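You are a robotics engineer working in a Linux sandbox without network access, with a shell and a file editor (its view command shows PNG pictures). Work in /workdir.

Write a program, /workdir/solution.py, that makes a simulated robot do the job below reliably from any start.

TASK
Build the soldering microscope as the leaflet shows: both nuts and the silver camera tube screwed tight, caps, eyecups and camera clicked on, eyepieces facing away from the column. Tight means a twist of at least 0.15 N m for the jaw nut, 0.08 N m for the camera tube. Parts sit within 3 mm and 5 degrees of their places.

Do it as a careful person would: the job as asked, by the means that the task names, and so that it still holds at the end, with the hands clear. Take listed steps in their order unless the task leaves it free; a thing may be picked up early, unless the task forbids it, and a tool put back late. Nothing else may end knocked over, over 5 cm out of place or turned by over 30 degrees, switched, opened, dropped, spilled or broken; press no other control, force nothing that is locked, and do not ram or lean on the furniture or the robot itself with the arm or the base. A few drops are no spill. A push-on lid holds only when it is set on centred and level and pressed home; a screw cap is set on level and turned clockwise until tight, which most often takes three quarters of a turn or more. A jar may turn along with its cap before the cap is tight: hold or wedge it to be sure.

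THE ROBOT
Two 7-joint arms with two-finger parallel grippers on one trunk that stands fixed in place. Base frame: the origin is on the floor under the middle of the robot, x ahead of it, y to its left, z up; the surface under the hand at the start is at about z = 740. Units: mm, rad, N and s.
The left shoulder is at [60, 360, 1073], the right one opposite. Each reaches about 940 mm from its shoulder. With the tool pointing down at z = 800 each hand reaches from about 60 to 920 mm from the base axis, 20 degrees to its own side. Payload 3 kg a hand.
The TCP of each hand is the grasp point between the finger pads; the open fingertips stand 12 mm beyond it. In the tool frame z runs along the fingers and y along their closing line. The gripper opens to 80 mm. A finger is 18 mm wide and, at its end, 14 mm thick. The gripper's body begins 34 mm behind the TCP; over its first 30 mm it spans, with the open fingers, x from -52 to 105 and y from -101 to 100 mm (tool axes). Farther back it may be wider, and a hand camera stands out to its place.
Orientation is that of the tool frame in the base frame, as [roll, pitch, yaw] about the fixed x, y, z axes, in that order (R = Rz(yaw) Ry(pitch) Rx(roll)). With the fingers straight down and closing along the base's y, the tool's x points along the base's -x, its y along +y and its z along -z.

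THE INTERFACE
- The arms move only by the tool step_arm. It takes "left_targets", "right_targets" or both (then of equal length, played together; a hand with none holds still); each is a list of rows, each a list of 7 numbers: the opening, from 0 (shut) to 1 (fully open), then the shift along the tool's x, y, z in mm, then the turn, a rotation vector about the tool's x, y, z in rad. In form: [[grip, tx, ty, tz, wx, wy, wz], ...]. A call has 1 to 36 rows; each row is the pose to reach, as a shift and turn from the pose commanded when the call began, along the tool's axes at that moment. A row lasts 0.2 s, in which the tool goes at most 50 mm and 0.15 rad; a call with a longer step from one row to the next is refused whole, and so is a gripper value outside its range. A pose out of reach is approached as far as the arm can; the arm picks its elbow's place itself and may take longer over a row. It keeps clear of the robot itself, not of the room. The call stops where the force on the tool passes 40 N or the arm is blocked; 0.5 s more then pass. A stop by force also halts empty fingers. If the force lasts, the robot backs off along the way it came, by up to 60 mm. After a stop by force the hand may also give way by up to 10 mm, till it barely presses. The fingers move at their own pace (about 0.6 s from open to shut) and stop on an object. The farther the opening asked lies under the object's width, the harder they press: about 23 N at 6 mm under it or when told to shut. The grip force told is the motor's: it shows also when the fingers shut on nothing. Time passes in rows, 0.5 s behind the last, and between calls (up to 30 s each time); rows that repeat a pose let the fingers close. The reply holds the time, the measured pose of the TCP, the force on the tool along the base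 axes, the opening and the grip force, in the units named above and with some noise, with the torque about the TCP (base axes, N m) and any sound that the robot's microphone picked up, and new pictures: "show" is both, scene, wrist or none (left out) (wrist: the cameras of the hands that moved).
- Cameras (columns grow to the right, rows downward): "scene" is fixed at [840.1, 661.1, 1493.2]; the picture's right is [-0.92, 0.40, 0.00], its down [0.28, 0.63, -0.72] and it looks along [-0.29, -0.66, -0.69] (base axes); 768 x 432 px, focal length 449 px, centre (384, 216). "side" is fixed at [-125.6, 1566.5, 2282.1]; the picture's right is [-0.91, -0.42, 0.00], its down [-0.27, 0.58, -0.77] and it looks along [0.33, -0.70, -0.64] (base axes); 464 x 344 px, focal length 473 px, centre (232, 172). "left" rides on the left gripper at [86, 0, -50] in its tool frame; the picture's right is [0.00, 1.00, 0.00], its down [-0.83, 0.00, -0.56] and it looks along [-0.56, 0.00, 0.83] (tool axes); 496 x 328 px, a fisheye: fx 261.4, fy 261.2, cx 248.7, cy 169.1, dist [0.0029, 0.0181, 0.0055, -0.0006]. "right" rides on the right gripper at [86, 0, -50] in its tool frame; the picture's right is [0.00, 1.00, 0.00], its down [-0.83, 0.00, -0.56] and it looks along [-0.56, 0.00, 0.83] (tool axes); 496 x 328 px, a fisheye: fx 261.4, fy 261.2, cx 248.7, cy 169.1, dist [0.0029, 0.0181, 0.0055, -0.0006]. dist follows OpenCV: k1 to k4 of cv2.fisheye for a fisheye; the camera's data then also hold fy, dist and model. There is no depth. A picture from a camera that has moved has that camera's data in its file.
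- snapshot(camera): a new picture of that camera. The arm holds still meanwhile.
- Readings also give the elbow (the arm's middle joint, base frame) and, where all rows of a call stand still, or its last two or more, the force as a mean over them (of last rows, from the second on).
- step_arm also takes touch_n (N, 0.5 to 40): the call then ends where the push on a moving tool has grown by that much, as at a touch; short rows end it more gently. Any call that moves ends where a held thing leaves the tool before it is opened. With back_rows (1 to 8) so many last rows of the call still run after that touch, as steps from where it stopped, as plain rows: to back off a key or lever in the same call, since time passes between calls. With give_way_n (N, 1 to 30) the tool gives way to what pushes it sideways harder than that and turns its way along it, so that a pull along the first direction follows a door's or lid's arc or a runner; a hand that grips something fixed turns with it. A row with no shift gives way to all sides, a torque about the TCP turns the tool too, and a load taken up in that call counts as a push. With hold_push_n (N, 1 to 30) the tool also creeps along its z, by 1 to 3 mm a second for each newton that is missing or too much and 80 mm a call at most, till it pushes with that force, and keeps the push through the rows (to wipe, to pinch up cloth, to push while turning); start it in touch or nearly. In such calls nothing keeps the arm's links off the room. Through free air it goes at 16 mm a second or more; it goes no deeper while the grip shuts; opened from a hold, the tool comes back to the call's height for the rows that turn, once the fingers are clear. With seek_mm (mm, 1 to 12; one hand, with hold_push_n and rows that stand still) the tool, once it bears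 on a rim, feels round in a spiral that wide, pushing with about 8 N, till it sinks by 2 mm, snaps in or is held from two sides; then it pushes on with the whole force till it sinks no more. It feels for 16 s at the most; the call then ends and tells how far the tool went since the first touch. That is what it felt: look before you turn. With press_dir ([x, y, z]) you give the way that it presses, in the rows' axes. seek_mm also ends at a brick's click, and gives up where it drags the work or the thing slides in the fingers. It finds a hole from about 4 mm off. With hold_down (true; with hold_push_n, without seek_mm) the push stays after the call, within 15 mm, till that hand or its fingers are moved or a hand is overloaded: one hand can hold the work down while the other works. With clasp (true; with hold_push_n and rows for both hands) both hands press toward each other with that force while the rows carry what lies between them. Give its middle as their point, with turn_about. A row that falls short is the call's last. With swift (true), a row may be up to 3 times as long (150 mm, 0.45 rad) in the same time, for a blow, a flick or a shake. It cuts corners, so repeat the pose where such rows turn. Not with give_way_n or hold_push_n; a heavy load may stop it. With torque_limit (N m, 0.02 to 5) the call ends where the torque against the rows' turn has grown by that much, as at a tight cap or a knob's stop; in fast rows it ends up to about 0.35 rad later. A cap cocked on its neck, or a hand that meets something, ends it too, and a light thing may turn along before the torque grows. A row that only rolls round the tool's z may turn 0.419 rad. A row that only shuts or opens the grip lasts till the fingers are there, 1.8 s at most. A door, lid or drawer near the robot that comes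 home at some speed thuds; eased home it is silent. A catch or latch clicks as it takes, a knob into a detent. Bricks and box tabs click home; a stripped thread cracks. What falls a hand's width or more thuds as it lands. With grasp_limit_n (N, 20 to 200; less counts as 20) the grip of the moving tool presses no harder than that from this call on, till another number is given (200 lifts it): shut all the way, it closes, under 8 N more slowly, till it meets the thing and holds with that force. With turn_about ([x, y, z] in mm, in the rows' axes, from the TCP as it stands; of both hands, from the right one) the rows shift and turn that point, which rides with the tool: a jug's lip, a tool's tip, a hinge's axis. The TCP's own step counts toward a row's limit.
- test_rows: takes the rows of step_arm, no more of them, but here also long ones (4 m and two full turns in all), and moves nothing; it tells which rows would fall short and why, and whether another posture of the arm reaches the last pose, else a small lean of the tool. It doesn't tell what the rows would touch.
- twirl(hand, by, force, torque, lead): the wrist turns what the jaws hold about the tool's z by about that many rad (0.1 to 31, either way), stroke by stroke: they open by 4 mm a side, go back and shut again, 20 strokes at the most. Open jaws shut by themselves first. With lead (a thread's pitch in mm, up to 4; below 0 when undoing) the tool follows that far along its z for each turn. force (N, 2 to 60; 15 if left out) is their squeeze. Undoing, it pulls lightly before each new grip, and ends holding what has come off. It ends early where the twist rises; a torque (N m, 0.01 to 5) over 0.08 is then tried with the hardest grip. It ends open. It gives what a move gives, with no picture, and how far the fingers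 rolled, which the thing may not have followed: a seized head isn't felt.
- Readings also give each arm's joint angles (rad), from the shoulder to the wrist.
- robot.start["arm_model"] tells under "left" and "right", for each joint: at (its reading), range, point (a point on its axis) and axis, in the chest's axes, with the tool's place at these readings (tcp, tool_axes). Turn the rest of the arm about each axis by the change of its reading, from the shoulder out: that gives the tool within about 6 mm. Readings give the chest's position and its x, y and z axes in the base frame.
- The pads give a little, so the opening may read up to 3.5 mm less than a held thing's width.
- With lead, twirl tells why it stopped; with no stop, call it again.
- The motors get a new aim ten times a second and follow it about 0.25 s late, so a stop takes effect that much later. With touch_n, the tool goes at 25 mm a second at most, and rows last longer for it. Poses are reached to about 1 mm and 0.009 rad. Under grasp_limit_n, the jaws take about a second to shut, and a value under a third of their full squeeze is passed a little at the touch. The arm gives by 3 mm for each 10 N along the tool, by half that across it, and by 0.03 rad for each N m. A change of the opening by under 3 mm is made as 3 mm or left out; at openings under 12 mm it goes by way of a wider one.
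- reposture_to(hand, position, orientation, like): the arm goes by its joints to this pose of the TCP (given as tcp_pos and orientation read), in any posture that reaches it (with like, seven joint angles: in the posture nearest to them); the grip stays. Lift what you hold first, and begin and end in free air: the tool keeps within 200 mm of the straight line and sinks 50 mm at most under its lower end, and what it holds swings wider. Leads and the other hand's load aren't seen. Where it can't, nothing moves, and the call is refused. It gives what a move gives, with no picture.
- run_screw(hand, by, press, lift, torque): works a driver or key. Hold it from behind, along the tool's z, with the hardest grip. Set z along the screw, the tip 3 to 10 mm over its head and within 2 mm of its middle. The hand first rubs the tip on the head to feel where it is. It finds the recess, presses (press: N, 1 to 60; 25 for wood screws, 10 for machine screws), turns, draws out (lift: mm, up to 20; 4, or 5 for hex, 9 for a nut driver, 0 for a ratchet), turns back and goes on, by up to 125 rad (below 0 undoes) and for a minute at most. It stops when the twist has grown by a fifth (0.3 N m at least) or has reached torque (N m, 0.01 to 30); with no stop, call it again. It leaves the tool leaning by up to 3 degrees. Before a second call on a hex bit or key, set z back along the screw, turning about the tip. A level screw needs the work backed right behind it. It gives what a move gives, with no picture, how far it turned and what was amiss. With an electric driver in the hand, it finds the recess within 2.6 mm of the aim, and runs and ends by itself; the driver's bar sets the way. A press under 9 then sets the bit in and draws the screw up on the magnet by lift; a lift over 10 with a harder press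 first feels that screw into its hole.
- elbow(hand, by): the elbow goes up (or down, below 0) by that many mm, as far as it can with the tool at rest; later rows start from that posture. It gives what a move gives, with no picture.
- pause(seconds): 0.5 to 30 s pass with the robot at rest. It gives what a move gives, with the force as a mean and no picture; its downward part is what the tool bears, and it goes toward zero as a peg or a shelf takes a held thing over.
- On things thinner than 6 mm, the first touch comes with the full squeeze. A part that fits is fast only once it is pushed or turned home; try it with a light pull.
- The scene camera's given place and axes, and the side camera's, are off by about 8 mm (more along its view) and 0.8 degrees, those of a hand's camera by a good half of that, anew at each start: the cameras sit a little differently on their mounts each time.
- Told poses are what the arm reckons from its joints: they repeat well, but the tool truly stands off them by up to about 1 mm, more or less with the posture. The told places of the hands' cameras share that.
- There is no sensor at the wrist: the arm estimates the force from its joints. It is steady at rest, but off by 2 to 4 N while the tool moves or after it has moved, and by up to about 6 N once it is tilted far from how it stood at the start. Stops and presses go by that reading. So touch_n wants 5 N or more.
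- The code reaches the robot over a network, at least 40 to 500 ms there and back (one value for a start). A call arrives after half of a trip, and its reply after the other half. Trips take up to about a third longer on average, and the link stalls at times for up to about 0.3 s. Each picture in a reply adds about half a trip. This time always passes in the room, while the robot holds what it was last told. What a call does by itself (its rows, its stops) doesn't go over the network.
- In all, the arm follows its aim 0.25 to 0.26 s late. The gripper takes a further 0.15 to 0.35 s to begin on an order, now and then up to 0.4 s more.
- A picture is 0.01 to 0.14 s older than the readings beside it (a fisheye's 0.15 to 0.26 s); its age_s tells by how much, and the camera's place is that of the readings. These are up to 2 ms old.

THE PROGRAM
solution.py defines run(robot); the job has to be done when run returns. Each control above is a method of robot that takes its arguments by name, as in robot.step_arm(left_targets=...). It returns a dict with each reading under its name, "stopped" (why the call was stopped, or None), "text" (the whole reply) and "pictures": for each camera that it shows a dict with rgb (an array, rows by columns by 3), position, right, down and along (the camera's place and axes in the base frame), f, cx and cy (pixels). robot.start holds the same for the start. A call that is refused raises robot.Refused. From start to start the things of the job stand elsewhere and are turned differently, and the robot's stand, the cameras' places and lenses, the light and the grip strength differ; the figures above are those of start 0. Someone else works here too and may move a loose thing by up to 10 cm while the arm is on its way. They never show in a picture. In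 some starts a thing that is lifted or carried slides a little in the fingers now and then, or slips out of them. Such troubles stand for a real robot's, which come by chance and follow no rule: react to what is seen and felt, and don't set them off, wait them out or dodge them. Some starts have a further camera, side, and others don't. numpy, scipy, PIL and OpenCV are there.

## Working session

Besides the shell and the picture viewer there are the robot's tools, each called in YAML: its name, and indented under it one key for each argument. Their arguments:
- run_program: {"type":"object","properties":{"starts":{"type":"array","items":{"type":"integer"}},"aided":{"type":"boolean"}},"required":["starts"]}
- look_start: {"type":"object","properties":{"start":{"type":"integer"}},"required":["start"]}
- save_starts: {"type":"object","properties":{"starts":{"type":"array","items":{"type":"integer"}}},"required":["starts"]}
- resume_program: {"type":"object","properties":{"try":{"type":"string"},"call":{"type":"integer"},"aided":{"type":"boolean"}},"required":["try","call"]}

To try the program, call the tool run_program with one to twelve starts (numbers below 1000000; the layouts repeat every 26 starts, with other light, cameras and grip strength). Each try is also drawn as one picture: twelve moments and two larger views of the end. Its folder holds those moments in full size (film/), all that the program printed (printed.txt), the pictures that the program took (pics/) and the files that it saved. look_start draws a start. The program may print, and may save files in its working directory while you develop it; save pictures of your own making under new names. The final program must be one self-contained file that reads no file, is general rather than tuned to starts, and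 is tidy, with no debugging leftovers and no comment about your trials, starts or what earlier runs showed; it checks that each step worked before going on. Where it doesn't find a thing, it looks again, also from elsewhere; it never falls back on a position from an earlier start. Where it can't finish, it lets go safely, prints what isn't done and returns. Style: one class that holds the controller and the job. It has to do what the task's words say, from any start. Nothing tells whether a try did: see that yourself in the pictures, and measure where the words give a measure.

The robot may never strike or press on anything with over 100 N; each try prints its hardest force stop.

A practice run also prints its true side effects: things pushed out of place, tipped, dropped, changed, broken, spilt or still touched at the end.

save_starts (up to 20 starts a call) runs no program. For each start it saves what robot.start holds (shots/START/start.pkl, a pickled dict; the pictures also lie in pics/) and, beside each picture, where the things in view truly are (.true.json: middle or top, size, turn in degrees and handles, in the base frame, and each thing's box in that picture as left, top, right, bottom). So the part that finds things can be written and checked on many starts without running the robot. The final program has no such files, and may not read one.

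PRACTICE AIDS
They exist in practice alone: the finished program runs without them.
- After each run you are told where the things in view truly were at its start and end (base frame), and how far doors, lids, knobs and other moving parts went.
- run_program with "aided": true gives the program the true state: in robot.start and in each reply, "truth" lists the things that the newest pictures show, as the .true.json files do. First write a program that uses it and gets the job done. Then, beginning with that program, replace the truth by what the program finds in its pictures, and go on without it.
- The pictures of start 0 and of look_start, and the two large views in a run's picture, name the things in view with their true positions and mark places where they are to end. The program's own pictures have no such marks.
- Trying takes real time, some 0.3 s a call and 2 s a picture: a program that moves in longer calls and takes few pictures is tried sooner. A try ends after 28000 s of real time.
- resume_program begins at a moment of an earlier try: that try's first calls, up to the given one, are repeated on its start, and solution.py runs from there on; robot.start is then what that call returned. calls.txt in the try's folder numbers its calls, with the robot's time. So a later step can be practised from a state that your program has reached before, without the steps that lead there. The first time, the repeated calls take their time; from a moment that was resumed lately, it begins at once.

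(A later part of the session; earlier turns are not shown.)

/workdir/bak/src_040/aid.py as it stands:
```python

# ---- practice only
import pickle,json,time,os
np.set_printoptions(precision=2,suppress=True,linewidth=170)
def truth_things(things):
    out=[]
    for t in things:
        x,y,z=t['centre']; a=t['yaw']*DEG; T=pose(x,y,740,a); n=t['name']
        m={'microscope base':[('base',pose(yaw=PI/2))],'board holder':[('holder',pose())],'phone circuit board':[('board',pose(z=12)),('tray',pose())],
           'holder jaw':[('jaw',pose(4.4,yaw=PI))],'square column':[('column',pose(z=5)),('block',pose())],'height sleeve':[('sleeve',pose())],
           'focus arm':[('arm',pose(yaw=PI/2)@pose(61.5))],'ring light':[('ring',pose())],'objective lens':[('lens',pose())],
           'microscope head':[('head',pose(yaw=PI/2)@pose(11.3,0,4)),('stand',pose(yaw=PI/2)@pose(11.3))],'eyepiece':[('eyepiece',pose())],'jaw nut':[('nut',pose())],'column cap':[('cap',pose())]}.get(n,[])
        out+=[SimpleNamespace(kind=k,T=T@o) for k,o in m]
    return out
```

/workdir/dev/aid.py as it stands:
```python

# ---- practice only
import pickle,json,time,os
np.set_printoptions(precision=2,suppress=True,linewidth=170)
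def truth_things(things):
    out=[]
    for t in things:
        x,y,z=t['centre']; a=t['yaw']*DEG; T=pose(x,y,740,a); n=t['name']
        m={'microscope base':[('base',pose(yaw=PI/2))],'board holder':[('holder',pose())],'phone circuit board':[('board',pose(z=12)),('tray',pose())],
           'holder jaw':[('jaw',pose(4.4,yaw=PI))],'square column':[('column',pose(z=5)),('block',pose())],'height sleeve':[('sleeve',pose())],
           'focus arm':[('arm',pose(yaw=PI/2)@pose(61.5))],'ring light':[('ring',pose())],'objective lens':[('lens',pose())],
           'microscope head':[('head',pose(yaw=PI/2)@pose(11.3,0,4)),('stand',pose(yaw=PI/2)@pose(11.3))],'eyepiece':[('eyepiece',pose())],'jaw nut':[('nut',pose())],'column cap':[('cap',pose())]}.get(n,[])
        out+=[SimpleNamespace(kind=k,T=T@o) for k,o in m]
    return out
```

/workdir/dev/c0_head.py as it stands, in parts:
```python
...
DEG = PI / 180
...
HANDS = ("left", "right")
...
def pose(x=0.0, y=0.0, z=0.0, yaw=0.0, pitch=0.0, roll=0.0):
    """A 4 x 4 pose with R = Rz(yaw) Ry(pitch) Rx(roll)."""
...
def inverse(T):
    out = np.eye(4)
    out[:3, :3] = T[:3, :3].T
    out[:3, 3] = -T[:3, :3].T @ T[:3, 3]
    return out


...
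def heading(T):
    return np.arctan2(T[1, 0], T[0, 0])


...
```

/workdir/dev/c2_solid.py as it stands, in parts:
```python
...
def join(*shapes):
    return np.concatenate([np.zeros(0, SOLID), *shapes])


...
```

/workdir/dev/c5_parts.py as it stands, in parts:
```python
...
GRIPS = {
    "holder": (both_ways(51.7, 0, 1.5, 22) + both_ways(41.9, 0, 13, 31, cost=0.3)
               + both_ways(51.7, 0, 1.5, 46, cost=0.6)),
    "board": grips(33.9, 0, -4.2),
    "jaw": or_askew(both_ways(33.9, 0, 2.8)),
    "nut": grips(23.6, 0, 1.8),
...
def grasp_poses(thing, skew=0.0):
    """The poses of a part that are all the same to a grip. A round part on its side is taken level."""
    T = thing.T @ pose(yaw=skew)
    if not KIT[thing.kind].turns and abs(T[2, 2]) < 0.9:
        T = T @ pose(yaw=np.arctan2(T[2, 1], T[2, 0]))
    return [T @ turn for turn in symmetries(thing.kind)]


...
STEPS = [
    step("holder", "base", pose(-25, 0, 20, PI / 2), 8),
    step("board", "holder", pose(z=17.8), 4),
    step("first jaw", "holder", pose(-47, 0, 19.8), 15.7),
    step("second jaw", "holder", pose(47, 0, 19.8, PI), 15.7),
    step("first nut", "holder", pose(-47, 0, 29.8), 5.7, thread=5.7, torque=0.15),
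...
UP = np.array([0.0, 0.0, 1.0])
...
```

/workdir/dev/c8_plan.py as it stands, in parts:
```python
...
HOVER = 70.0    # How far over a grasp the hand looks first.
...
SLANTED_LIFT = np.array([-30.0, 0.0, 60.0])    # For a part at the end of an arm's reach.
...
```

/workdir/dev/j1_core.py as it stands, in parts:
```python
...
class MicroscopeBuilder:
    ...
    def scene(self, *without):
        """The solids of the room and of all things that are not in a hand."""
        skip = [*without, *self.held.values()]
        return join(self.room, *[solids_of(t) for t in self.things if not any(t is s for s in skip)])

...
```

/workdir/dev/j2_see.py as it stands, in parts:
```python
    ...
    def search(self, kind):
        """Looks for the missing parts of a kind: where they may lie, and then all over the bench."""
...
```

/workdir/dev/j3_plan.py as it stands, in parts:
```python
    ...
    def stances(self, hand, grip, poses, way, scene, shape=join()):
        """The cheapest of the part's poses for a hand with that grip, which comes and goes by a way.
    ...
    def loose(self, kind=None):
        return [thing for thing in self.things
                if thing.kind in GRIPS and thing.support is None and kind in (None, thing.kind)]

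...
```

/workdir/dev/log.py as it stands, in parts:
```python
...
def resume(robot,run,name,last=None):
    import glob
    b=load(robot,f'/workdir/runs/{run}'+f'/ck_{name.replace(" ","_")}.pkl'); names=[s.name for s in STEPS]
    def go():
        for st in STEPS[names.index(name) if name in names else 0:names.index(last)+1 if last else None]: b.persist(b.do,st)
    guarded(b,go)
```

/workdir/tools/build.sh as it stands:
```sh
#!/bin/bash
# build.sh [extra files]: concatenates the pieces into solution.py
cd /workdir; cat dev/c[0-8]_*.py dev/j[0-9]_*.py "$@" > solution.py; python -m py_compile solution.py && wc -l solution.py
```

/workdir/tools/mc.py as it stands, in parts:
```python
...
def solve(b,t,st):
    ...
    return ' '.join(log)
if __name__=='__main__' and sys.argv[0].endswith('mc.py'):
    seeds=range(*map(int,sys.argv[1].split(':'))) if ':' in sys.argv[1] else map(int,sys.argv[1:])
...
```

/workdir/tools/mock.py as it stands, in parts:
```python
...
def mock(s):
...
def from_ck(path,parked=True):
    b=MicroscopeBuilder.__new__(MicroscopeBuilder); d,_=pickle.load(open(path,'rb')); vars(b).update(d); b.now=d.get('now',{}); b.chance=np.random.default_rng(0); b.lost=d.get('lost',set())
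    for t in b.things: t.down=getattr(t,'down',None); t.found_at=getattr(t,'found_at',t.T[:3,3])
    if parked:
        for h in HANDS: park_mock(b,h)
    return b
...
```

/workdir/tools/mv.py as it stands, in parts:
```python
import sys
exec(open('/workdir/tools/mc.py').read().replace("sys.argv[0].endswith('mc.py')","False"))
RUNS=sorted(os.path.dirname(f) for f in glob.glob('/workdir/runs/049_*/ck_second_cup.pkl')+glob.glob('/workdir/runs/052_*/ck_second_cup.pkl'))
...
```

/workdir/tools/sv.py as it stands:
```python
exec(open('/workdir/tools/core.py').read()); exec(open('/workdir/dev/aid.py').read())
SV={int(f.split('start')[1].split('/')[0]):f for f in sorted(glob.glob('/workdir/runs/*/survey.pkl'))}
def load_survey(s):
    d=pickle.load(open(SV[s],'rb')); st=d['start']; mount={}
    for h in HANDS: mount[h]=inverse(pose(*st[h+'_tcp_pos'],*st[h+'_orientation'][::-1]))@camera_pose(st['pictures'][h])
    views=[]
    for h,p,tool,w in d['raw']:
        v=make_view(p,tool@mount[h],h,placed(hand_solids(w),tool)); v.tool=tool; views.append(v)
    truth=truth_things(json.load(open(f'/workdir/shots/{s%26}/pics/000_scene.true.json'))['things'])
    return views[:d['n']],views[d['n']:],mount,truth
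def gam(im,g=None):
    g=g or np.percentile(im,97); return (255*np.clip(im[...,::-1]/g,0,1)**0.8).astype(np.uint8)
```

```bash
cd /workdir && export OMP_NUM_THREADS=1 OPENBLAS_NUM_THREADS=1; python - <<'EOF'
exec(open('/workdir/tools/mock.py').read())
for r in sorted(glob.glob('runs/049_*')+glob.glob('runs/052_*')):
    out=r[-3:]
    for n in ('tube','camera','first_cup','end'):
        f=f'{r}/ck_{n}.pkl'
        if not os.path.exists(f): continue
        b=from_ck(f,False)
        if 'head' not in b.built: continue
        d=inverse(b.built['base'].T)@b.built['head'].T@pose(z=80)
        out+=f" | {n[:4]} {d[0,3]+25:5.1f},{d[1,3]:4.1f},{d[2,3]-235.5:4.1f} ln{d[0,2]/DEG:4.1f},{d[1,2]/DEG:4.1f}"
    t=open(r+'/trace.txt').read(); t=t[t.rfind('== before second cup'):]
    print(out,'turns',t.count('head error')-1-(r[5:8]=='049')*0)
EOF
```

```text
160 | tube  -1.1, 0.4,-0.4 ln-0.6, 0.5 | came  -0.5,-0.8,-1.5 ln-1.0, 0.7 | firs   0.4, 0.5,-1.7 ln-0.9, 0.5 | end   0.5, 0.4,-0.2 ln-1.4, 0.7 turns 0
161 | tube  -0.3, 0.6,-0.3 ln-0.3, 0.2 | came   0.7, 0.6,-0.2 ln-0.7,-0.3 | firs   0.2, 1.3,-0.5 ln-0.5, 0.2 | end  -0.3, 0.8, 0.3 ln-1.0, 0.5 turns 1
162 | tube  -1.2, 1.1, 0.1 ln-0.5, 0.7 | came  -1.9, 0.4,-0.7 ln-0.3, 0.5 | firs  -0.5, 0.5,-0.8 ln-0.6, 0.7 | end  -0.9, 2.2, 0.3 ln-1.1, 0.6 turns 0
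163 | tube  -1.9,-1.0,-0.3 ln-0.9,-0.3 | came  -1.7,-1.8,-0.4 ln-1.1,-0.4 | firs  -0.8,-0.9, 0.0 ln-0.6, 0.8 | end  -0.7,-0.4, 0.3 ln-1.6,-0.0 turns 0
164 | tube  -0.4, 0.3,-1.7 ln-1.2,-0.2 | came  -0.1, 0.2,-1.9 ln-1.5,-0.1 | firs  -0.3,-0.1,-1.6 ln-1.6,-0.1 | end   0.6,-2.0,-0.9 ln-2.0,-0.4 turns 0
165 | tube  -0.4, 0.5,-1.4 ln-1.1, 0.0 | came  -0.6, 1.3,-2.0 ln-1.2,-0.3 | firs  -1.1, 1.9,-2.0 ln-1.4,-0.0 | end  -0.4, 1.1,-1.5 ln-1.8,-0.1 turns 1
166 | tube   0.9, 1.6,-0.1 ln-0.2, 0.6 | came   0.6, 2.5,-0.1 ln-0.2, 0.6 | firs   1.3, 2.5,-0.7 ln-0.3, 0.6 | end   0.9, 1.8, 0.1 ln-0.7, 0.6 turns 0
167 | tube  -0.3,-0.8,-1.1 ln-1.0,-0.1 | came   0.3,-1.5,-0.9 ln-1.0,-0.5 | firs   1.1,-0.6,-0.5 ln-1.4, 0.3 | end   0.5, 0.0, 0.0 ln-1.8, 0.2 turns 1
168 | tube   0.0, 0.8,-0.8 ln-1.0,-0.3 | came   0.5, 1.1,-1.3 ln-0.6,-0.4 | firs   1.1, 0.9,-0.5 ln-1.0, 0.0 | end   2.8, 1.0,-0.1 ln-1.5, 0.3 turns 0
179 | tube  -0.3,-0.6,-1.1 ln-0.8, 0.2 | came  -0.6,-1.0,-0.9 ln-0.9,-0.2 | firs   0.4, 0.3,-1.8 ln-0.9, 0.3 | end   0.9,-1.1,-0.2 ln-1.4,-0.2 turns 0
181 | tube   0.4,-0.4,-1.0 ln-0.8,-0.2 | came   0.9,-0.6,-1.1 ln-0.8,-0.3 | firs   1.8,-1.4,-1.7 ln-1.2,-0.0 | end   1.4,-0.7,-1.3 ln-1.3,-0.3 turns 0
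206 | tube  -1.3,-1.0,-1.3 ln-0.9,-0.2 | came  -3.3,-0.2,-1.9 ln-1.2, 0.0 | firs  -3.7, 0.2,-1.9 ln-1.7, 0.5 | end  -1.1,-0.1,-1.7 ln-1.7,-0.2 turns 0
169 | tube   0.1, 0.9,-1.0 ln-0.8, 0.2 | came  -0.0, 1.0,-1.2 ln-1.0, 0.0 | firs   0.7, 1.4,-1.4 ln-1.0, 0.1 | end   0.3, 0.9,-0.7 ln-1.4, 0.2 turns 0
170 | tube  -3.9,-0.6,-2.3 ln-1.9, 0.1 | came  -5.0,-0.8,-2.3 ln-1.8,-0.1 | firs  -3.8,-0.3,-2.7 ln-2.1, 0.3 | end  -4.4, 0.3,-2.0 ln-2.6,-0.1 turns 1
171 turns -1
172 | tube  -1.0, 1.1,-2.0 ln-1.0,-0.7 | came  -0.4, 1.4,-2.3 ln-0.8,-0.7 | firs  -0.1, 0.9,-3.1 ln-1.3,-0.7 | end  -3.2,-1.4,-1.6 ln-1.5,-0.7 turns 2
173 | tube  -0.5, 1.0,-1.5 ln-0.7,-0.3 | came  -0.1, 1.5,-1.2 ln-1.1,-0.3 | firs  -0.3, 0.8,-2.0 ln-0.9,-0.1 | end   0.5,-0.3,-0.7 ln-1.4, 0.1 turns 0
174 | tube  -1.9,-1.1,-2.0 ln-1.6,-0.4 | came  -1.9,-0.9,-2.0 ln-2.0,-0.6 | firs  -0.9, 0.1,-2.4 ln-1.8,-0.4 | end  -0.5, 0.4,-1.4 ln-2.4,-0.1 turns 0
175 | tube  -1.4, 0.6,-1.3 ln-1.1,-0.1 | came  -0.7, 0.4,-1.4 ln-1.3,-0.0 | firs  -0.6,-0.3,-1.7 ln-1.2,-0.0 | end  -0.7, 0.1,-1.5 ln-1.3, 0.4 turns 0
176 | tube  -1.0,-0.0,-0.7 ln-0.4, 0.0 | came  -0.0,-0.1,-0.5 ln-0.7, 0.1 | firs   0.9,-0.0,-1.6 ln-0.7,-0.1 | end   0.8, 1.0, 0.2 ln-1.2,-0.4 turns 0
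177 | tube  -0.3,-1.1,-1.1 ln-0.8,-0.5 | came  -0.5,-1.9,-1.3 ln-0.7,-0.7 | firs  -0.3,-0.9,-1.0 ln-1.2, 0.2 | end   0.7,-1.2,-0.4 ln-1.3,-0.3 turns 1
178 | tube  -3.6,-0.1,-2.0 ln-1.3,-0.2 | came  -3.6,-0.2,-2.6 ln-1.4,-0.2 | firs  -3.0,-0.8,-3.4 ln-1.7, 0.2 | end  -0.5,-0.0,-0.9 ln-1.9,-0.3 turns 0
182 | tube  -0.6,-1.4,-1.7 ln-0.9,-0.4 | came   0.2,-2.0,-1.9 ln-1.3,-0.4 | firs   0.2,-1.4,-3.2 ln-1.5, 0.4 | end  -2.6,-0.9,-1.1 ln-1.5,-0.1 turns 2
183 | tube   0.2, 0.3,-0.3 ln-0.4,-0.3 | came  -0.3,-0.1,-0.1 ln-0.4,-0.2 | firs   1.2, 0.9,-0.7 ln 0.4, 0.9 | end   1.3, 0.8, 0.5 ln-0.9,-0.2 turns 0
```

```bash
cd /workdir && sed -n '441,445p' runs/052_start171/calls.txt | cut -c1-150; grep -n "#44[12] " runs/052_start171/trace.txt | cut -c1-120; cat > dev/r8.py <<'EOF'

def run(robot):
    VERB[0]=True
    resume(robot,'052_start171','arm','cap')
EOF
tools/build.sh dev/aid.py dev/log.py dev/r8.py
```

```text
441 1082.5 s step_arm
442 1084.2 s step_arm
443 1088.1 s reposture_to
444 1089.7 s reposture_to
445 1091.5 s step_arm
660:  #441 step_ l ['show'] p=[ 769.3  121.9 1066.4] F=[-0.4  1.6  0.7] Tz=0.06 w=46.7 g=0.1 t=1082.5 
661:  #442 step_ l [] p=[ 711.5   64.6 1066.3] F=[-0.3  1.5  0.9] Tz=-0.02 w=46.7 g=0.0 t=1084.2 
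2666 solution.py
```

resume_program:
  try: "052_start171"
  call: 442

```text
start 171: the program ran to its end; ended at 1311 s after 101 calls; force stops 0; side effects: none; picture: runs/053_start171/film.png
truly, at the start (base frame, mm): microscope base middle [626.0, 69.0, 775.0], turned -93.0 degrees; board holder middle [665.0, 357.0, 758.0], turned -87.0 degrees; phone circuit board middle [447.0, 239.0, 754.0], turned -88.0 degrees; holder jaw middle [470.0, 337.0, 745.0], turned 70.0 degrees; holder jaw middle [413.0, 398.0, 745.0], turned -113.0 degrees; square column middle [725.0, 219.0, 845.0], turned -85.0 degrees; height sleeve middle [756.0, 300.0, 775.0], turned -114.0 degrees; focus arm middle [841.0, 105.0, 769.0], turned -174.0 degrees; ring light middle [790.0, -304.0, 758.0], turned 142.0 degrees; objective lens middle [537.0, -266.0, 754.0], turned 119.0 degrees; microscope head middle [716.0, -162.0, 806.0], turned -91.0 degrees; eyepiece middle [556.0, 259.0, 763.0], turned -105.0 degrees; eyepiece middle [492.0, -163.0, 763.0], turned 166.0 degrees; jaw nut middle [471.0, 41.0, 747.0], turned 2.0 degrees; jaw nut middle [560.0, -131.0, 747.0], turned 41.0 degrees; column cap middle [561.0, 388.0, 748.0], turned -139.0 degrees
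truly, at the end (base frame, mm): microscope base middle [626.0, 69.0, 775.0], turned -93.0 degrees; board holder middle [601.0, 71.0, 778.0], turned -93.0 degrees; phone circuit board middle [600.0, 71.0, 780.0], turned 87.0 degrees; holder jaw middle [598.0, 28.0, 785.0], turned -93.0 degrees; holder jaw middle [603.0, 114.0, 785.0], turned 87.0 degrees; square column middle [710.0, 65.0, 860.0], turned -93.0 degrees; height sleeve middle [711.0, 65.0, 845.0], turned -161.0 degrees; focus arm middle [647.0, 68.0, 908.0], turned -93.0 degrees; ring light middle [790.0, -304.0, 758.0], turned 142.0 degrees; objective lens middle [537.0, -266.0, 754.0], turned 119.0 degrees; microscope head middle [716.0, -162.0, 806.0], turned -91.0 degrees; eyepiece middle [556.0, 259.0, 763.0], turned -105.0 degrees; eyepiece middle [492.0, -163.0, 763.0], turned 166.0 degrees; jaw nut middle [598.0, 24.0, 797.0], turned 47.0 degrees; jaw nut middle [603.0, 118.0, 797.0], turned 56.0 degrees; column cap middle [709.0, 65.0, 956.0], turned 177.0 degrees
m [665.84 380.   740.  ] left 0 [ 0.  0. 53.] 0.0 0.0 1.6; #477 slid arm [ 0  0 -7]; #483 slid arm [ 0  0 -6]; #490 inserted True [ 0.09  0.04  1.47  0.19  0.15 -0.03] []; #497 pick cap [561.48 387.39 740.1 ] left 0 [ 0.   0.  13.8] 0.0 0.7 0.0; #500 TROUBLE the cap is not where it was; #502 SEARCH ['cap'] [561. 388.]; #510 SEARCH ['cap'] [601. 446.]; #519 pick cap [600.9  446.44 739.73] left 0 [ 0.   0.  13.8] 0.0 0.8 0.0; #540 inserted True [ 0.61 -0.19  0.93  0.02 -0.12 -0.27] ['heard: snap']
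calls 543 clock 1310.7 cpu 30
```

```bash
cd /workdir && cut -c1-140 runs/053_start171/trace.txt | grep -v "repos" | head -90
```

```text
== before arm call 442 clock 1084.2 cpu 1
* pick arm [848.01  42.56 739.58] left 0 [-26.52   0.    61.88] 0.0 5.1 0.5
  #445 step_ l ['show'] p=[845.2  69.2 871.4] F=[-0.5  0.2 -0.1] Tz=0.07 w=46.7 g=0.0 t=1100.1 
  [0] pick arm sup 0.58 seen 343 move [-0.08  0.49  0.42 -0.    0.   -0.04]
  #446 step_ l ['show'] p=[844.7  69.4 827.2] F=[0.2 0.4 0.7] Tz=0.0 w=46.7 g=0.1 t=1102.2 
  [1] pick arm sup 0.54 seen 457 move [-0.31 -0.06  0.11 -0.   -0.   -0.03]
  [2] pick arm sup 0.56 seen 803 move [ 0.15  0.05 -0.01 -0.   -0.    0.02]
  #447 step_ l ['touch_n'] p=[844.7  69.6 802.5] F=[-0.1 -0.2  0.2] Tz=0.1 w=46.7 g=0.1 t=1104.6 
  #448 step_ l [] p=[844.8  69.8 802.6] F=[-0.8 -0.3  0.6] Tz=0.2 w=39.8 g=26.9 t=1106.3 
  #449 step_ l [] p=[844.9  70.1 816.7] F=[ 0.3  0.5 -2.7] Tz=-0.02 w=39.8 g=26.6 t=1107.9 
  #450 step_ l [] p=[844.4  70.1 870.9] F=[-0.5  0.3 -3.9] Tz=0.13 w=39.8 g=27.4 t=1109.3 
  #451 step_ l ['show'] p=[844.5  70.  871.4] F=[-0.3  0.5 -3.7] Tz=0.09 w=39.8 g=27.0 t=1110.8 
  [3] centre_camera arm sup 0.37 seen 492 move [-0.05 -0.05 -0.05 -0.04 -0.07  0.04]
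  [4] gauge arm sup 0.37 seen 489 move [-0.02 -0.04 -0.01 -0.11 -0.02  0.06]
  [5] gauge arm sup 0.38 seen 492 move [-0.06 -0.13 -0.02 -0.28 -0.03  0.07]
  [6] gauge arm sup 0.38 seen 492 move [-0.06 -0.13 -0.02 -0.28 -0.03  0.07]
* ASIDE arm [666. 380.]
  #453 step_ l ['show'] p=[647.6 398.9 872.4] F=[ 0.1 -1.1 -3.3] Tz=0.19 w=39.8 g=26.8 t=1116.6 
  [7] gauge arm sup 0.40 seen 501 move [-0.01 -0.02  0.06 -0.02 -0.14  0.01]
  [8] gauge arm sup 0.40 seen 525 move [-0.05 -0.06  0.05 -0.13 -0.29  0.  ]
  [9] gauge arm sup 0.40 seen 525 move [-0.05 -0.06  0.06 -0.13 -0.29  0.  ]
  #454 step_ l ['touch_n'] p=[646.5 399.2 840.7] F=[ 0.1 -0.3 -3.5] Tz=0.2 w=39.8 g=27.0 t=1119.8 
  #455 step_ l ['touch_n'] p=[647.1 398.8 830. ] F=[-0.8 -0.1 -3.9] Tz=0.3 w=39.8 g=27.0 t=1122.3 
  #456 step_ l ['touch_n'] p=[647.2 399.4 810.2] F=[-0.2  0.1 -3.4] Tz=0.17 w=39.8 g=27.1 t=1124.0 
  #457 step_ l ['touch_n'] p=[647.3 398.9 802.6] F=[ 0.4  0.  -3.8] Tz=0.19 w=39.8 g=27.0 t=1126.8 stopped in row 9 (left hand): touch
  #458 step_ l [] p=[647.4 398.9 802.6] F=[ 0.4 -0.3 -4.2] Tz=0.2 w=39.8 g=27.5 t=1128.1 
  #459 step_ l [] p=[647.4 398.9 802.7] F=[ 0.7 -0.5 -0.7] Tz=0.17 w=47.8 g=0.0 t=1129.7 
  #460 step_ l [] p=[647.4 398.9 817.1] F=[-0.6 -0.4 -0.4] Tz=0.0 w=47.8 g=0.0 t=1131.2 
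  #461 step_ l [] p=[647.1 399.2 871.6] F=[ 0.2  0.1 -0.8] Tz=0.17 w=47.8 g=0.0 t=1132.5 
* pick arm [665.84 380.   740.  ] left 0 [ 0.  0. 53.] 0.0 0.0 1.6
  #463 step_ l ['show'] p=[665.3 379.9 863.2] F=[ 0.7 -0.9  0.4] Tz=0.03 w=50.8 g=0.2 t=1137.2 
  [10] pick arm sup 0.57 seen 335 move [ 0.53 -0.43  0.3   0.    0.   -0.03]
  #464 step_ l ['show'] p=[666.5 379.5 818.3] F=[ 0.2 -0.3  0.7] Tz=0.17 w=50.8 g=0.1 t=1139.4 
  [11] pick arm sup 0.53 seen 483 move [ 0.07  0.16 -0.77 -0.   -0.    0.02]
  [12] pick arm sup 0.54 seen 817 move [-0.01 -0.09  0.21 -0.   -0.   -0.01]
  #465 step_ l ['touch_n'] p=[666.7 379.7 792.9] F=[ 1.   0.7 -0.2] Tz=0.25 w=50.8 g=0.1 t=1142.0 
  #466 step_ l [] p=[666.5 379.6 792.8] F=[ 0.7  0.2 -0.2] Tz=0.19 w=39.8 g=26.6 t=1143.8 
  #467 step_ l [] p=[666.8 379.3 807.7] F=[-0.4  1.  -3.3] Tz=0.02 w=39.8 g=26.9 t=1145.3 
  #468 step_ l [] p=[666.2 379.7 863. ] F=[ 1.1  0.3 -2.9] Tz=0.0 w=39.8 g=27.6 t=1146.7 
  #469 step_ l ['show'] p=[666.3 379.9 863. ] F=[ 0.8  0.5 -2.6] Tz=0.01 w=39.8 g=27.2 t=1148.3 
  [13] centre_camera arm sup 0.44 seen 564 move [ 0.07  0.09 -0.46 -0.02 -0.43  0.03]
  [14] gauge arm sup 0.43 seen 554 move [-0.02 -0.01 -0.09 -0.04 -0.04  0.06]
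  [15] gauge arm sup 0.44 seen 561 move [ 0.05 -0.07 -0.46 -0.11 -0.39  0.09]
  [16] gauge arm sup 0.44 seen 561 move [ 0.05 -0.07 -0.46 -0.11 -0.39  0.09]
  #472 step_ l ['show'] p=[ 710.6   65.  1062.5] F=[ 0.4  0.3 -3.7] Tz=0.08 w=39.8 g=27.2 t=1154.8 
  #473 step_ l ['show'] p=[ 773.3  117.6 1062.6] F=[-0.3  0.5 -4.2] Tz=0.1 w=39.8 g=26.7 t=1157.0 
  #474 step_ l ['show'] p=[ 738.1    8.9 1062.2] F=[ 1.2  1.3 -3.8] Tz=-0.01 w=39.8 g=27.0 t=1159.2 
  #475 step_ l [] p=[ 710.3   65.5 1061.8] F=[ 0.9  0.8 -3.4] Tz=0.02 w=39.8 g=26.9 t=1160.8 
  [17] gauge arm sup 0.44 seen 1607 move [ 0.08 -0.06 -0.28 -0.09 -0.44  0.06]
  [18] gauge arm sup 0.44 seen 1606 move [ 0.15 -0.07 -0.49 -0.09 -0.52  0.06]
  [19] gauge arm sup 0.44 seen 1605 move [ 0.15 -0.07 -0.5  -0.09 -0.52  0.06]
  [20] locate_work column sup 0.56 seen 51 move [-0.22  0.07 -0.28 -0.07 -0.01 -0.01]
  [21] line_up column sup 0.59 seen 51 move [-0.   -0.01 -0.04 -0.    0.01  0.  ]
  #476 step_ l [] p=[ 711.1   65.2 1023.6] F=[ 0.   0.5 -3.8] Tz=0.04 w=39.8 g=26.8 t=1163.2 
  #477 step_ l ['show'] p=[ 711.    65.3 1023.9] F=[ 0.6  0.1 -3.6] Tz=0.04 w=39.8 g=26.7 t=1164.7 
  [22] gauge arm sup 0.08 seen 524 move [-0.1   0.04  0.18  0.03 -0.02 -0.06]
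  [23] gauge arm sup 0.44 seen 473 move [ 0.4  -0.04  0.    0.06 -7.02 -0.04]
  [24] gauge arm sup 0.44 seen 472 move [ 0.41 -0.04 -0.01  0.07 -7.05 -0.04]
* slid arm [ 0.4 -0.  -7. ]
  #478 step_ l [] p=[ 710.9   65.4 1038.6] F=[ 0.5  0.7 -3.8] Tz=-0.02 w=39.8 g=27.0 t=1166.9 
  #479 step_ l [] p=[ 710.8   65.4 1061.2] F=[ 0.9  0.2 -3. ] Tz=0.12 w=39.8 g=27.2 t=1168.1 
  #480 step_ l ['show'] p=[ 710.7   65.5 1061.7] F=[-0.2  0.1 -3.2] Tz=0.09 w=39.8 g=26.9 t=1169.6 
  #481 step_ l ['show'] p=[ 773.2  117.9 1062. ] F=[ 1.6  0.6 -4. ] Tz=0.12 w=39.8 g=27.2 t=1171.9 
  #482 step_ l ['show'] p=[ 738.2    8.6 1062.2] F=[ 1.3 -0.5 -3.2] Tz=0.12 w=39.8 g=27.0 t=1174.2 
  #483 step_ l [] p=[ 710.5   65.1 1062. ] F=[ 0.5 -0.5 -3.2] Tz=0.03 w=39.8 g=27.1 t=1175.8 
  [25] gauge arm sup 0.44 seen 1484 move [ 0.05 -0.04  0.29 -0.04 -6.25 -0.1 ]
  [26] gauge arm sup 0.46 seen 1491 move [ 0.4  -0.05  0.04 -0.04 -7.03 -0.07]
  [27] gauge arm sup 0.46 seen 1490 move [ 0.41 -0.05  0.03 -0.04 -7.04 -0.07]
* slid arm [ 0.1  0.3 -6.3]
  [28] locate_work column sup 0.57 seen 50 move [-0.12 -0.19  0.02 -0.03  0.05  0.04]
  [29] line_up column sup 0.57 seen 50 move [-0.   -0.01  0.   -0.01  0.01  0.02]
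  #484 step_ l [] p=[ 710.6   64.9 1026.4] F=[ 1.1  0.9 -2. ] Tz=-0.09 w=39.8 g=27.9 t=1177.9 
  #485 step_ l ['show'] p=[ 710.9   65.6 1024. ] F=[ 0.7 -0.2 -4. ] Tz=-0.02 w=39.8 g=27.0 t=1179.5 
  [30] gauge arm sup 0.38 seen 507 move [ 0.03 -0.01  0.06 -0.01 -0.   -0.01]
  [31] gauge arm sup 0.39 seen 513 move [-0.08 -0.    0.39 -0.06  0.33 -0.05]
  [32] gauge arm sup 0.39 seen 513 move [-0.08  0.    0.4  -0.06  0.33 -0.05]
  #486 step_ l ['touch_n'] p=[ 710.5   65.9 1015.1] F=[ 0.9  0.7 -3.3] Tz=0.08 w=39.8 g=26.6 t=1181.6 
  #487 step_ l ['touch_n'] p=[ 710.6   65.2 1003.9] F=[ 0.8  1.4 -3.8] Tz=0.14 w=39.8 g=26.9 t=1184.2 
  #488 step_ l ['touch_n'] p=[711.   65.2 939.6] F=[ 0.9  1.2 -3.6] Tz=0.07 w=39.8 g=27.2 t=1187.8 
  #489 step_ l ['touch_n'] p=[710.8  65.1 933.4] F=[ 0.4  0.2 -2.7] Tz=0.07 w=39.8 g=27.5 t=1190.4 stopped in row 8 (left hand): touch
  #490 step_ l [] p=[710.8  65.1 933.4] F=[ 0.3  0.3 -2.9] Tz=0.08 w=39.8 g=27.1 t=1191.8 
* inserted True [ 0.09  0.04  1.47  0.19  0.15 -0.03] []
  #491 step_ l [] p=[710.9  65.  933.6] F=[1.2 0.8 0.9] Tz=0.06 w=49.9 g=0.0 t=1193.3 
  #492 step_ l [] p=[710.8  65.2 948.2] F=[-0.5  0.6 -0.2] Tz=-0.06 w=49.9 g=0.0 t=1194.9 
  #493 step_ l [] p=[ 710.8   65.6 1062.6] F=[ 0.3  0.3 -0.3] Tz=-0.05 w=49.9 g=0.2 t=1196.4 
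  #494 step_ l ['show'] p=[ 710.7   65.6 1062.2] F=[ 0.1  0.1 -0.1] Tz=-0.02 w=49.9 g=0.1 t=1198.0 
  #495 step_ l ['show'] p=[ 743.7  119.1 1061.8] F=[1.2 0.4 0.4] Tz=-0.02 w=49.9 g=0.1 t=1200.2 
  #496 step_ l ['show'] p=[ 678.4   11.9 1062.8] F=[0.3 1.2 0.2] Tz=0.06 w=49.9 g=0.1 t=1202.6 
  #497 step_ l [] p=[ 710.6   64.6 1062.4] F=[ 0.1  0.3 -0.3] Tz=-0.04 w=49.9 g=0.1 t=1204.2 
  [33] locate_work column+sleeve sup 0.40 seen 62 move [-1.01  0.46 -0.33  0.1  -0.28 -0.06]
```

```bash
cd /workdir && export OMP_NUM_THREADS=1 OPENBLAS_NUM_THREADS=1; cat > /tmp/dbg.py <<'EOF'
exec(open('/workdir/tools/mc.py').read().replace("sys.argv[0].endswith('mc.py')","False"))
st=STEPS[8]
for p in (None,(899,98,-0.5)):
    b=from_ck('/workdir/runs/052_start171/ck_arm.pkl'); t=b.loose('arm')[0]
    if p: t.T=pose(p[0],p[1],740,np.arctan2(98-200,899-871))
    print(t.T[:3,3],heading(t.T)/DEG)
    for name,sc in (('empty',b.room),('full',b.scene(t))):
        r=[]
        for g in GRIPS[t.kind]:
            for h in HANDS:
                for way in (HOVER*UP,SLANTED_LIFT):
                    s=b.stances(h,g,grasp_poses(t,g.skew),way,sc)
                    if s.cost<np.inf: r.append((float(round(s.cost,1)),h[0],round(g.tilt/DEG),g.cost,int(way[0])))
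        print('  ',name,sorted(r)[:8])
    print(solve(b,t,st))
b=from_ck('/workdir/runs/052_start171/ck_arm.pkl'); t=b.loose('arm')[0]
goals,way=b.goals(st)
print([(float(round(s.cost,1)),h[0],round(g.tilt/DEG),g.cost) for g in GRIPS['arm'] for h in HANDS for s in [b.stances(h,g,goals,way,b.scene(t))] if s.cost<9])
EOF
python /tmp/dbg.py
```

```text
[848.01  42.56 739.58] -83.7951623464102
   empty [(0.3, 'l', -30, 1.0, -30), (0.4, 'l', 30, 1.0, -30), (0.4, 'l', 45, 1.0, -30), (0.5, 'l', -30, 1.0, 0), (0.6, 'l', 30, 1.0, 0), (0.7, 'l', 60, 1.0, -30), (0.8, 'l', 45, 1.0, 0), (1.1, 'r', 45, 1.0, -30)]
   full []
Al0/0:7.0 ok1.7
[899.  98. 740.] -74.64986350757557
   empty [(1.2, 'l', 45, 1.0, -30), (1.4, 'l', 60, 1.0, -30), (1.6, 'l', 45, 1.0, 0), (1.9, 'l', 60, 1.0, 0)]
   full []
again FAIL
[(1.6, 'l', 0, 0.0), (2.1, 'r', 0, 0.0), (2.1, 'l', 15, 0.0), (1.9, 'l', -15, 0.0), (1.9, 'r', -15, 0.0), (1.8, 'l', -30, 0.0), (1.8, 'r', -30, 0.0), (1.7, 'l', 0, 0.0), (2.1, 'r', 0, 0.0), (2.0, 'l', 15, 0.0), (2.0, 'r', 15, 0.0), (2.2, 'l', -15, 0.0), (1.8, 'l', 30, 0.0), (1.8, 'r', 30, 0.0), (2.1, 'l', 45, 0.0), (2.0, 'r', 45, 0.0), (1.9, 'l', 60, 0.0), (2.0, 'r', 60, 0.0), (2.6, 'l', 0, 0.5), (2.6, 'r', 0, 0.5), (0.3, 'l', -15, 0.5), (0.3, 'r', -15, 0.5), (1.3, 'l', 0, 1.0), (1.4, 'r', 0, 1.0), (0.9, 'l', 15, 1.0), (1.9, 'l', -15, 1.0), (0.8, 'r', -15, 1.0), (1.0, 'l', 30, 1.0), (2.7, 'l', -30, 1.0), (1.0, 'r', -30, 1.0), (1.1, 'l', 45, 1.0), (1.3, 'l', 60, 1.0), (0.8, 'l', 0, 1.0), (3.8, 'r', 0, 1.0), (0.8, 'l', 15, 1.0), (1.8, 'r', 15, 1.0), (0.8, 'l', -15, 1.0), (1.0, 'l', 30, 1.0), (1.2, 'r', 30, 1.0), (1.0, 'l', -30, 1.0), (1.9, 'l', 45, 1.0), (1.1, 'r', 45, 1.0), (1.4, 'r', 60, 1.0)]
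```

```bash
cd /workdir && cat tools/plan2.py; ls runs/*/ck_holder.pkl | sed 's/.*start//; s/\/.*//' | awk '{print $1%26}' | sort -n | uniq | wc -l
```

```text
exec(open('/workdir/tools/mock.py').read())
def dry(b,tag=''):
    t0=time.time(); out=[]
    def pick(p): b.last=p
    def carry(p): pick(p); set_down(p.put)
    def set_down(st): out.append(f'ASIDE({b.last.thing.kind} {b.last.take.hand[0]}{b.last.take.grip.tilt/DEG:.0f} {b.last.cost:.1f}>{st.T[0,3]:.0f},{st.T[1,3]:.0f})'); b.last.thing.T=st.T
    b.carry,b.account_for_parts=carry,lambda:None
    try:
        for st in STEPS:
            if st.name in b.built: continue
            if st.kind in ("holder", "column", "arm", "head"): b.make_room(); out.append('|')
            p=b.prepare(st); t=p.thing; t.T=b.built[st.support].T@st.seat; g=p.take.grip
            if p.cost>3: out.append(f'{st.kind}:{p.take.hand[0]}{g.tilt/DEG:.0f},{p.take.cost:.1f}+{p.put.cost:.1f}'+' skew'*(g.skew!=0))
            t.support=b.built[st.support]; b.built[st.name]=t
    except RuntimeError as e: out.append('FAIL '+str(e))
    print(tag,round(time.time()-t0),' '.join(out),flush=True)
if __name__=='__main__':
    for f in sys.argv[1:]: dry(from_ck(f),f)
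26
```

```bash
cd /workdir && export OMP_NUM_THREADS=1 OPENBLAS_NUM_THREADS=1; python - <<'EOF' > /tmp/cks.txt
import glob,re
d={}
for f in sorted(glob.glob('runs/0[45][0-9]_*/ck_holder.pkl')): d[int(re.search(r'start(\d+)',f)[1])%26]=f
print('\n'.join(d[k] for k in sorted(d)))
EOF
wc -l /tmp/cks.txt; sed -i 's/^                p=b.prepare/&/; s/if p.cost>3:/if p.cost>3 or st.kind=="arm":/; s/+p.put.cost:.1f}/&/' tools/plan2.py; sed -i "s/{g.tilt\/DEG:.0f},{p.take.cost/{g.tilt\/DEG:.0f}c{g.cost:.1f},{p.take.cost/; s/{b.last.take.grip.tilt\/DEG:.0f} {b.last.cost/{b.last.take.grip.tilt\/DEG:.0f}c{b.last.take.grip.cost:.1f} {b.last.cost/" tools/plan2.py
(timeout 560 python tools/plan2.py $(sed -n '1~2p' /tmp/cks.txt) > /tmp/p0.txt 2>&1 & timeout 560 python tools/plan2.py $(sed -n '2~2p' /tmp/cks.txt) > /tmp/p1.txt 2>&1; wait); cat /tmp/p0.txt /tmp/p1.txt | sed 's/runs.*start//; s/\/ck_holder.pkl//'
```

```text
26 /tmp/cks.txt
Traceback (most recent call last):
  File "/workdir/tools/plan2.py", line 18, in <module>
    for f in sys.argv[1:]: dry(from_ck(f),f)
                           ~~~^^^^^^^^^^^^^^
  File "/workdir/tools/plan2.py", line 12, in dry
    p=b.prepare(st); t=p.thing; t.T=b.built[st.support].T@st.seat; g=p.take.grip
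  File "jobs", line 1244, in prepare
IndexError: list index out of range
Traceback (most recent call last):
  File "/workdir/tools/plan2.py", line 18, in <module>
    for f in sys.argv[1:]: dry(from_ck(f),f)
                           ~~~^^^^^^^^^^^^^^
  File "/workdir/tools/plan2.py", line 12, in dry
    p=b.prepare(st); t=p.thing; t.T=b.built[st.support].T@st.seat; g=p.take.grip
  File "jobs", line 1244, in prepare
IndexError: list index out of range
```

```bash
cd /workdir && export OMP_NUM_THREADS=1 OPENBLAS_NUM_THREADS=1; sed -i 's/ck_holder/ck_board/' /tmp/cks.txt; sed -i 's/if st.kind in ("holder", "column"/if st.kind in ("board", "column"/' tools/plan2.py
(timeout 560 python tools/plan2.py $(sed -n '1~2p' /tmp/cks.txt) > /tmp/p0.txt 2>&1 & timeout 560 python tools/plan2.py $(sed -n '2~2p' /tmp/cks.txt) > /tmp/p1.txt 2>&1; wait); cat /tmp/p0.txt /tmp/p1.txt | sed 's/runs.*start//; s/\/ck_board.pkl//'
```

```text
182 73 | | sleeve:l70c0.0,1.6+3.1 | arm:l0c0.0,0.2+1.6 | tube:l90c0.0,0.3+3.5
158 57 | | sleeve:r70c0.0,2.4+3.1 | arm:l0c0.0,0.1+1.6 cap:l45c0.0,3.8+0.6 |
160 44 | jaw:l-30c0.0,4.1+1.2 | sleeve:l70c0.0,4.8+3.1 | arm:l-30c0.0,0.4+1.8 | tube:r75c0.0,3.2+2.4
162 37 ASIDE(eyepiece r30c0.0 4.1>583,275) | jaw:r15c0.0,2.9+1.0 jaw:l15c2.0,1.5+1.4 skew nut:r30c0.0,4.8+0.3 | sleeve:l70c0.0,1.8+2.9 | ASIDE(arm l0c0.0 0.3>673,140) arm:l-15c0.5,1.0+0.3 | tube:l-45c0.0,4.2+0.6
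164 72 | | sleeve:l70c0.0,4.3+2.9 | arm:l0c0.0,0.1+1.7 | ASIDE(tube r0c1.5 2.0>566,-158)
166 64 | | sleeve:l70c0.0,4.8+3.1 | arm:l-15c0.5,1.2+0.3 cap:l30c0.0,4.3+0.4 | tube:r90c0.0,1.5+3.5
168 60 | | sleeve:l70c0.0,1.6+3.0 | arm:l-15c0.0,0.8+1.9 |
170 43 | | sleeve:l70c0.0,2.0+3.2 | arm:l-15c0.5,1.1+0.3 |
172 59 | | sleeve:l70c0.0,4.5+3.1 | arm:l-15c1.0,0.2+0.8 |
183 60 | | sleeve:l70c0.0,1.6+2.9 | arm:l0c0.0,0.1+1.6 |
159 50 | ASIDE(sleeve l0c0.0 0.2>493,215) | sleeve:l70c0.0,1.5+3.0 | arm:l-15c0.5,0.9+0.3 |
161 65 | board:r30c0.0,0.4+3.1 | sleeve:l70c0.0,1.8+3.1 | arm:l0c0.0,0.1+1.6 |
163 58 | | sleeve:r70c0.0,2.9+3.1 | arm:l0c0.0,0.1+1.7 | tube:l90c0.0,0.7+3.5
165 41 | nut:l30c0.0,4.9+0.3 | sleeve:l70c0.0,4.5+2.9 | arm:l0c0.0,0.1+1.7 | tube:r-90c0.0,2.0+5.3
167 47 | | sleeve:l70c0.0,1.7+2.9 | ASIDE(arm l-15c1.0 1.3>560,350) arm:l-15c0.5,1.0+0.3 | tube:r-75c0.0,1.4+2.4
169 53 | | sleeve:l70c0.0,1.8+3.0 | arm:l-15c0.0,1.0+1.9 |
171 46 ASIDE(arm l45c1.0 3.0>426,125) | board:l15c0.0,0.9+2.2 | sleeve:l70c0.0,1.8+2.9 | arm:l0c0.0,0.1+1.6 |
173 65 | | sleeve:l70c0.0,1.7+3.1 | arm:l0c0.0,0.1+1.6 | tube:l75c0.0,1.3+1.7
175 57 | | sleeve:l70c0.0,2.9+3.1 | arm:l0c0.0,0.1+1.6 | tube:r90c0.0,1.1+3.4
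```

```bash
cd /workdir && ls dev tools && cat tools/build.sh && tools/build.sh dev/aid.py dev/log.py && wc -l solution.py && python -c "import ast;ast.parse(open('solution.py').read())" && tail -30 solution.py
```

```text
dev:
aid.py
ba2.pkl
c0_head.py
c1_kin.py
c2_solid.py
c3_view.py
c4_hand.py
c5_parts.py
c6_fit.py
c7_search.py
c8_plan.py
dims.py
e1.py
e2.py
e3.py
e4.py
e5.py
j1_core.py
j2_see.py
j3_plan.py
j4_hands.py
j5_screw.py
j6_job.py
lib0.py
log.py
old
r1.py
r2.py
r3.py
r4.py
r5.py
r6.py
r7.py
r8.py
which.txt

tools:
ba.py
build.sh
core.py
crops.py
diag.py
diag2.py
dimfit.py
ed.py
ends.py
events.py
falls.py
feas.py
feas2.py
geo.py
groups.py
held.py
hold.py
ins.py
lost.py
mc.py
mock.py
mon.sh
mont.py
moved.py
mv.py
nuts.py
offs.py
plan.py
plan2.py
rec.py
refit.py
regauge.py
seek.py
slides.py
sv.py
top.py
tr.sh
tube.py
up.py
#!/bin/bash
# build.sh [extra files]: concatenates the pieces into solution.py
cd /workdir; cat dev/c[0-8]_*.py dev/j[0-9]_*.py "$@" > solution.py; python -m py_compile solution.py && wc -l solution.py
2662 solution.py
2662 solution.py
_wrap('insert',after=_short)
_gauge=MB.gauge
def _g(self,hand,views):
    t=self.held[hand]; a=t.in_hand.copy(); r=_gauge(self,hand,views); d=to_twist(t.in_hand@inverse(a))
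    if np.linalg.norm(d[:3])>1 or np.linalg.norm(d[3:])>0.03: _t(f'* slid {t.kind} {(d*[1,1,1,57,57,57]).round(1)[[0,2,4]]}')
    if np.linalg.norm(d[:3])>5 or np.linalg.norm(d[3:])>0.1: BRIEF.append(f'#{NC[0]} slid {t.kind} {(d*[1,1,1,57,57,57]).round(0).astype(int)[[0,2,4]]}')
    return r
MB.gauge=_g
def save(b,name):
    pickle.dump(({k:v for k,v in vars(b).items() if k not in('robot',)}|{'now':{k:v for k,v in b.now.items() if k not in('pictures','truth')}},NC[0]),open(f'ck_{name.replace(" ","_")}.pkl','wb')); _t(f"== before {name} call {NC[0]} clock {b.now['clock']} cpu {time.process_time():.0f}")
def load(robot,path):
    b=MB.__new__(MB); d,NC[0]=pickle.load(open(path,'rb')); vars(b).update(d); b.robot=robot; b.now=d.get('now',{})|dict(robot.start); b.sounds=[]
    b.lost=d.get('lost',set())
    for st in filter(None,b.stance.values()): st.grip.play=getattr(st.grip,'play',5.0)
    for t in b.things: t.down=getattr(t,'down',None); t.found_at=getattr(t,'found_at',t.T[:3,3])
    return b
def finish(b):
    save(b,'end'); pickle.dump(REC,open('rec.pkl','wb')); pickle.dump(TR,open('truth.pkl','wb')); open('brief.txt','w').write('; '.join(BRIEF)); print('; '.join(BRIEF)[-500:]); print('calls',NC[0],'clock',b.now['clock'],'cpu',round(time.process_time()))
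def guarded(b,f):
    try: f()
    except Exception: traceback.print_exc(file=sys.stdout)
    finish(b)
def run(robot):
    b=MB(robot); guarded(b,b.build)
def resume(robot,run,name,last=None):
    import glob
    b=load(robot,f'/workdir/runs/{run}'+f'/ck_{name.replace(" ","_")}.pkl'); names=[s.name for s in STEPS]
    def go():
        for st in STEPS[names.index(name) if name in names else 0:names.index(last)+1 if last else None]: b.persist(b.do,st)
    guarded(b,go)
```

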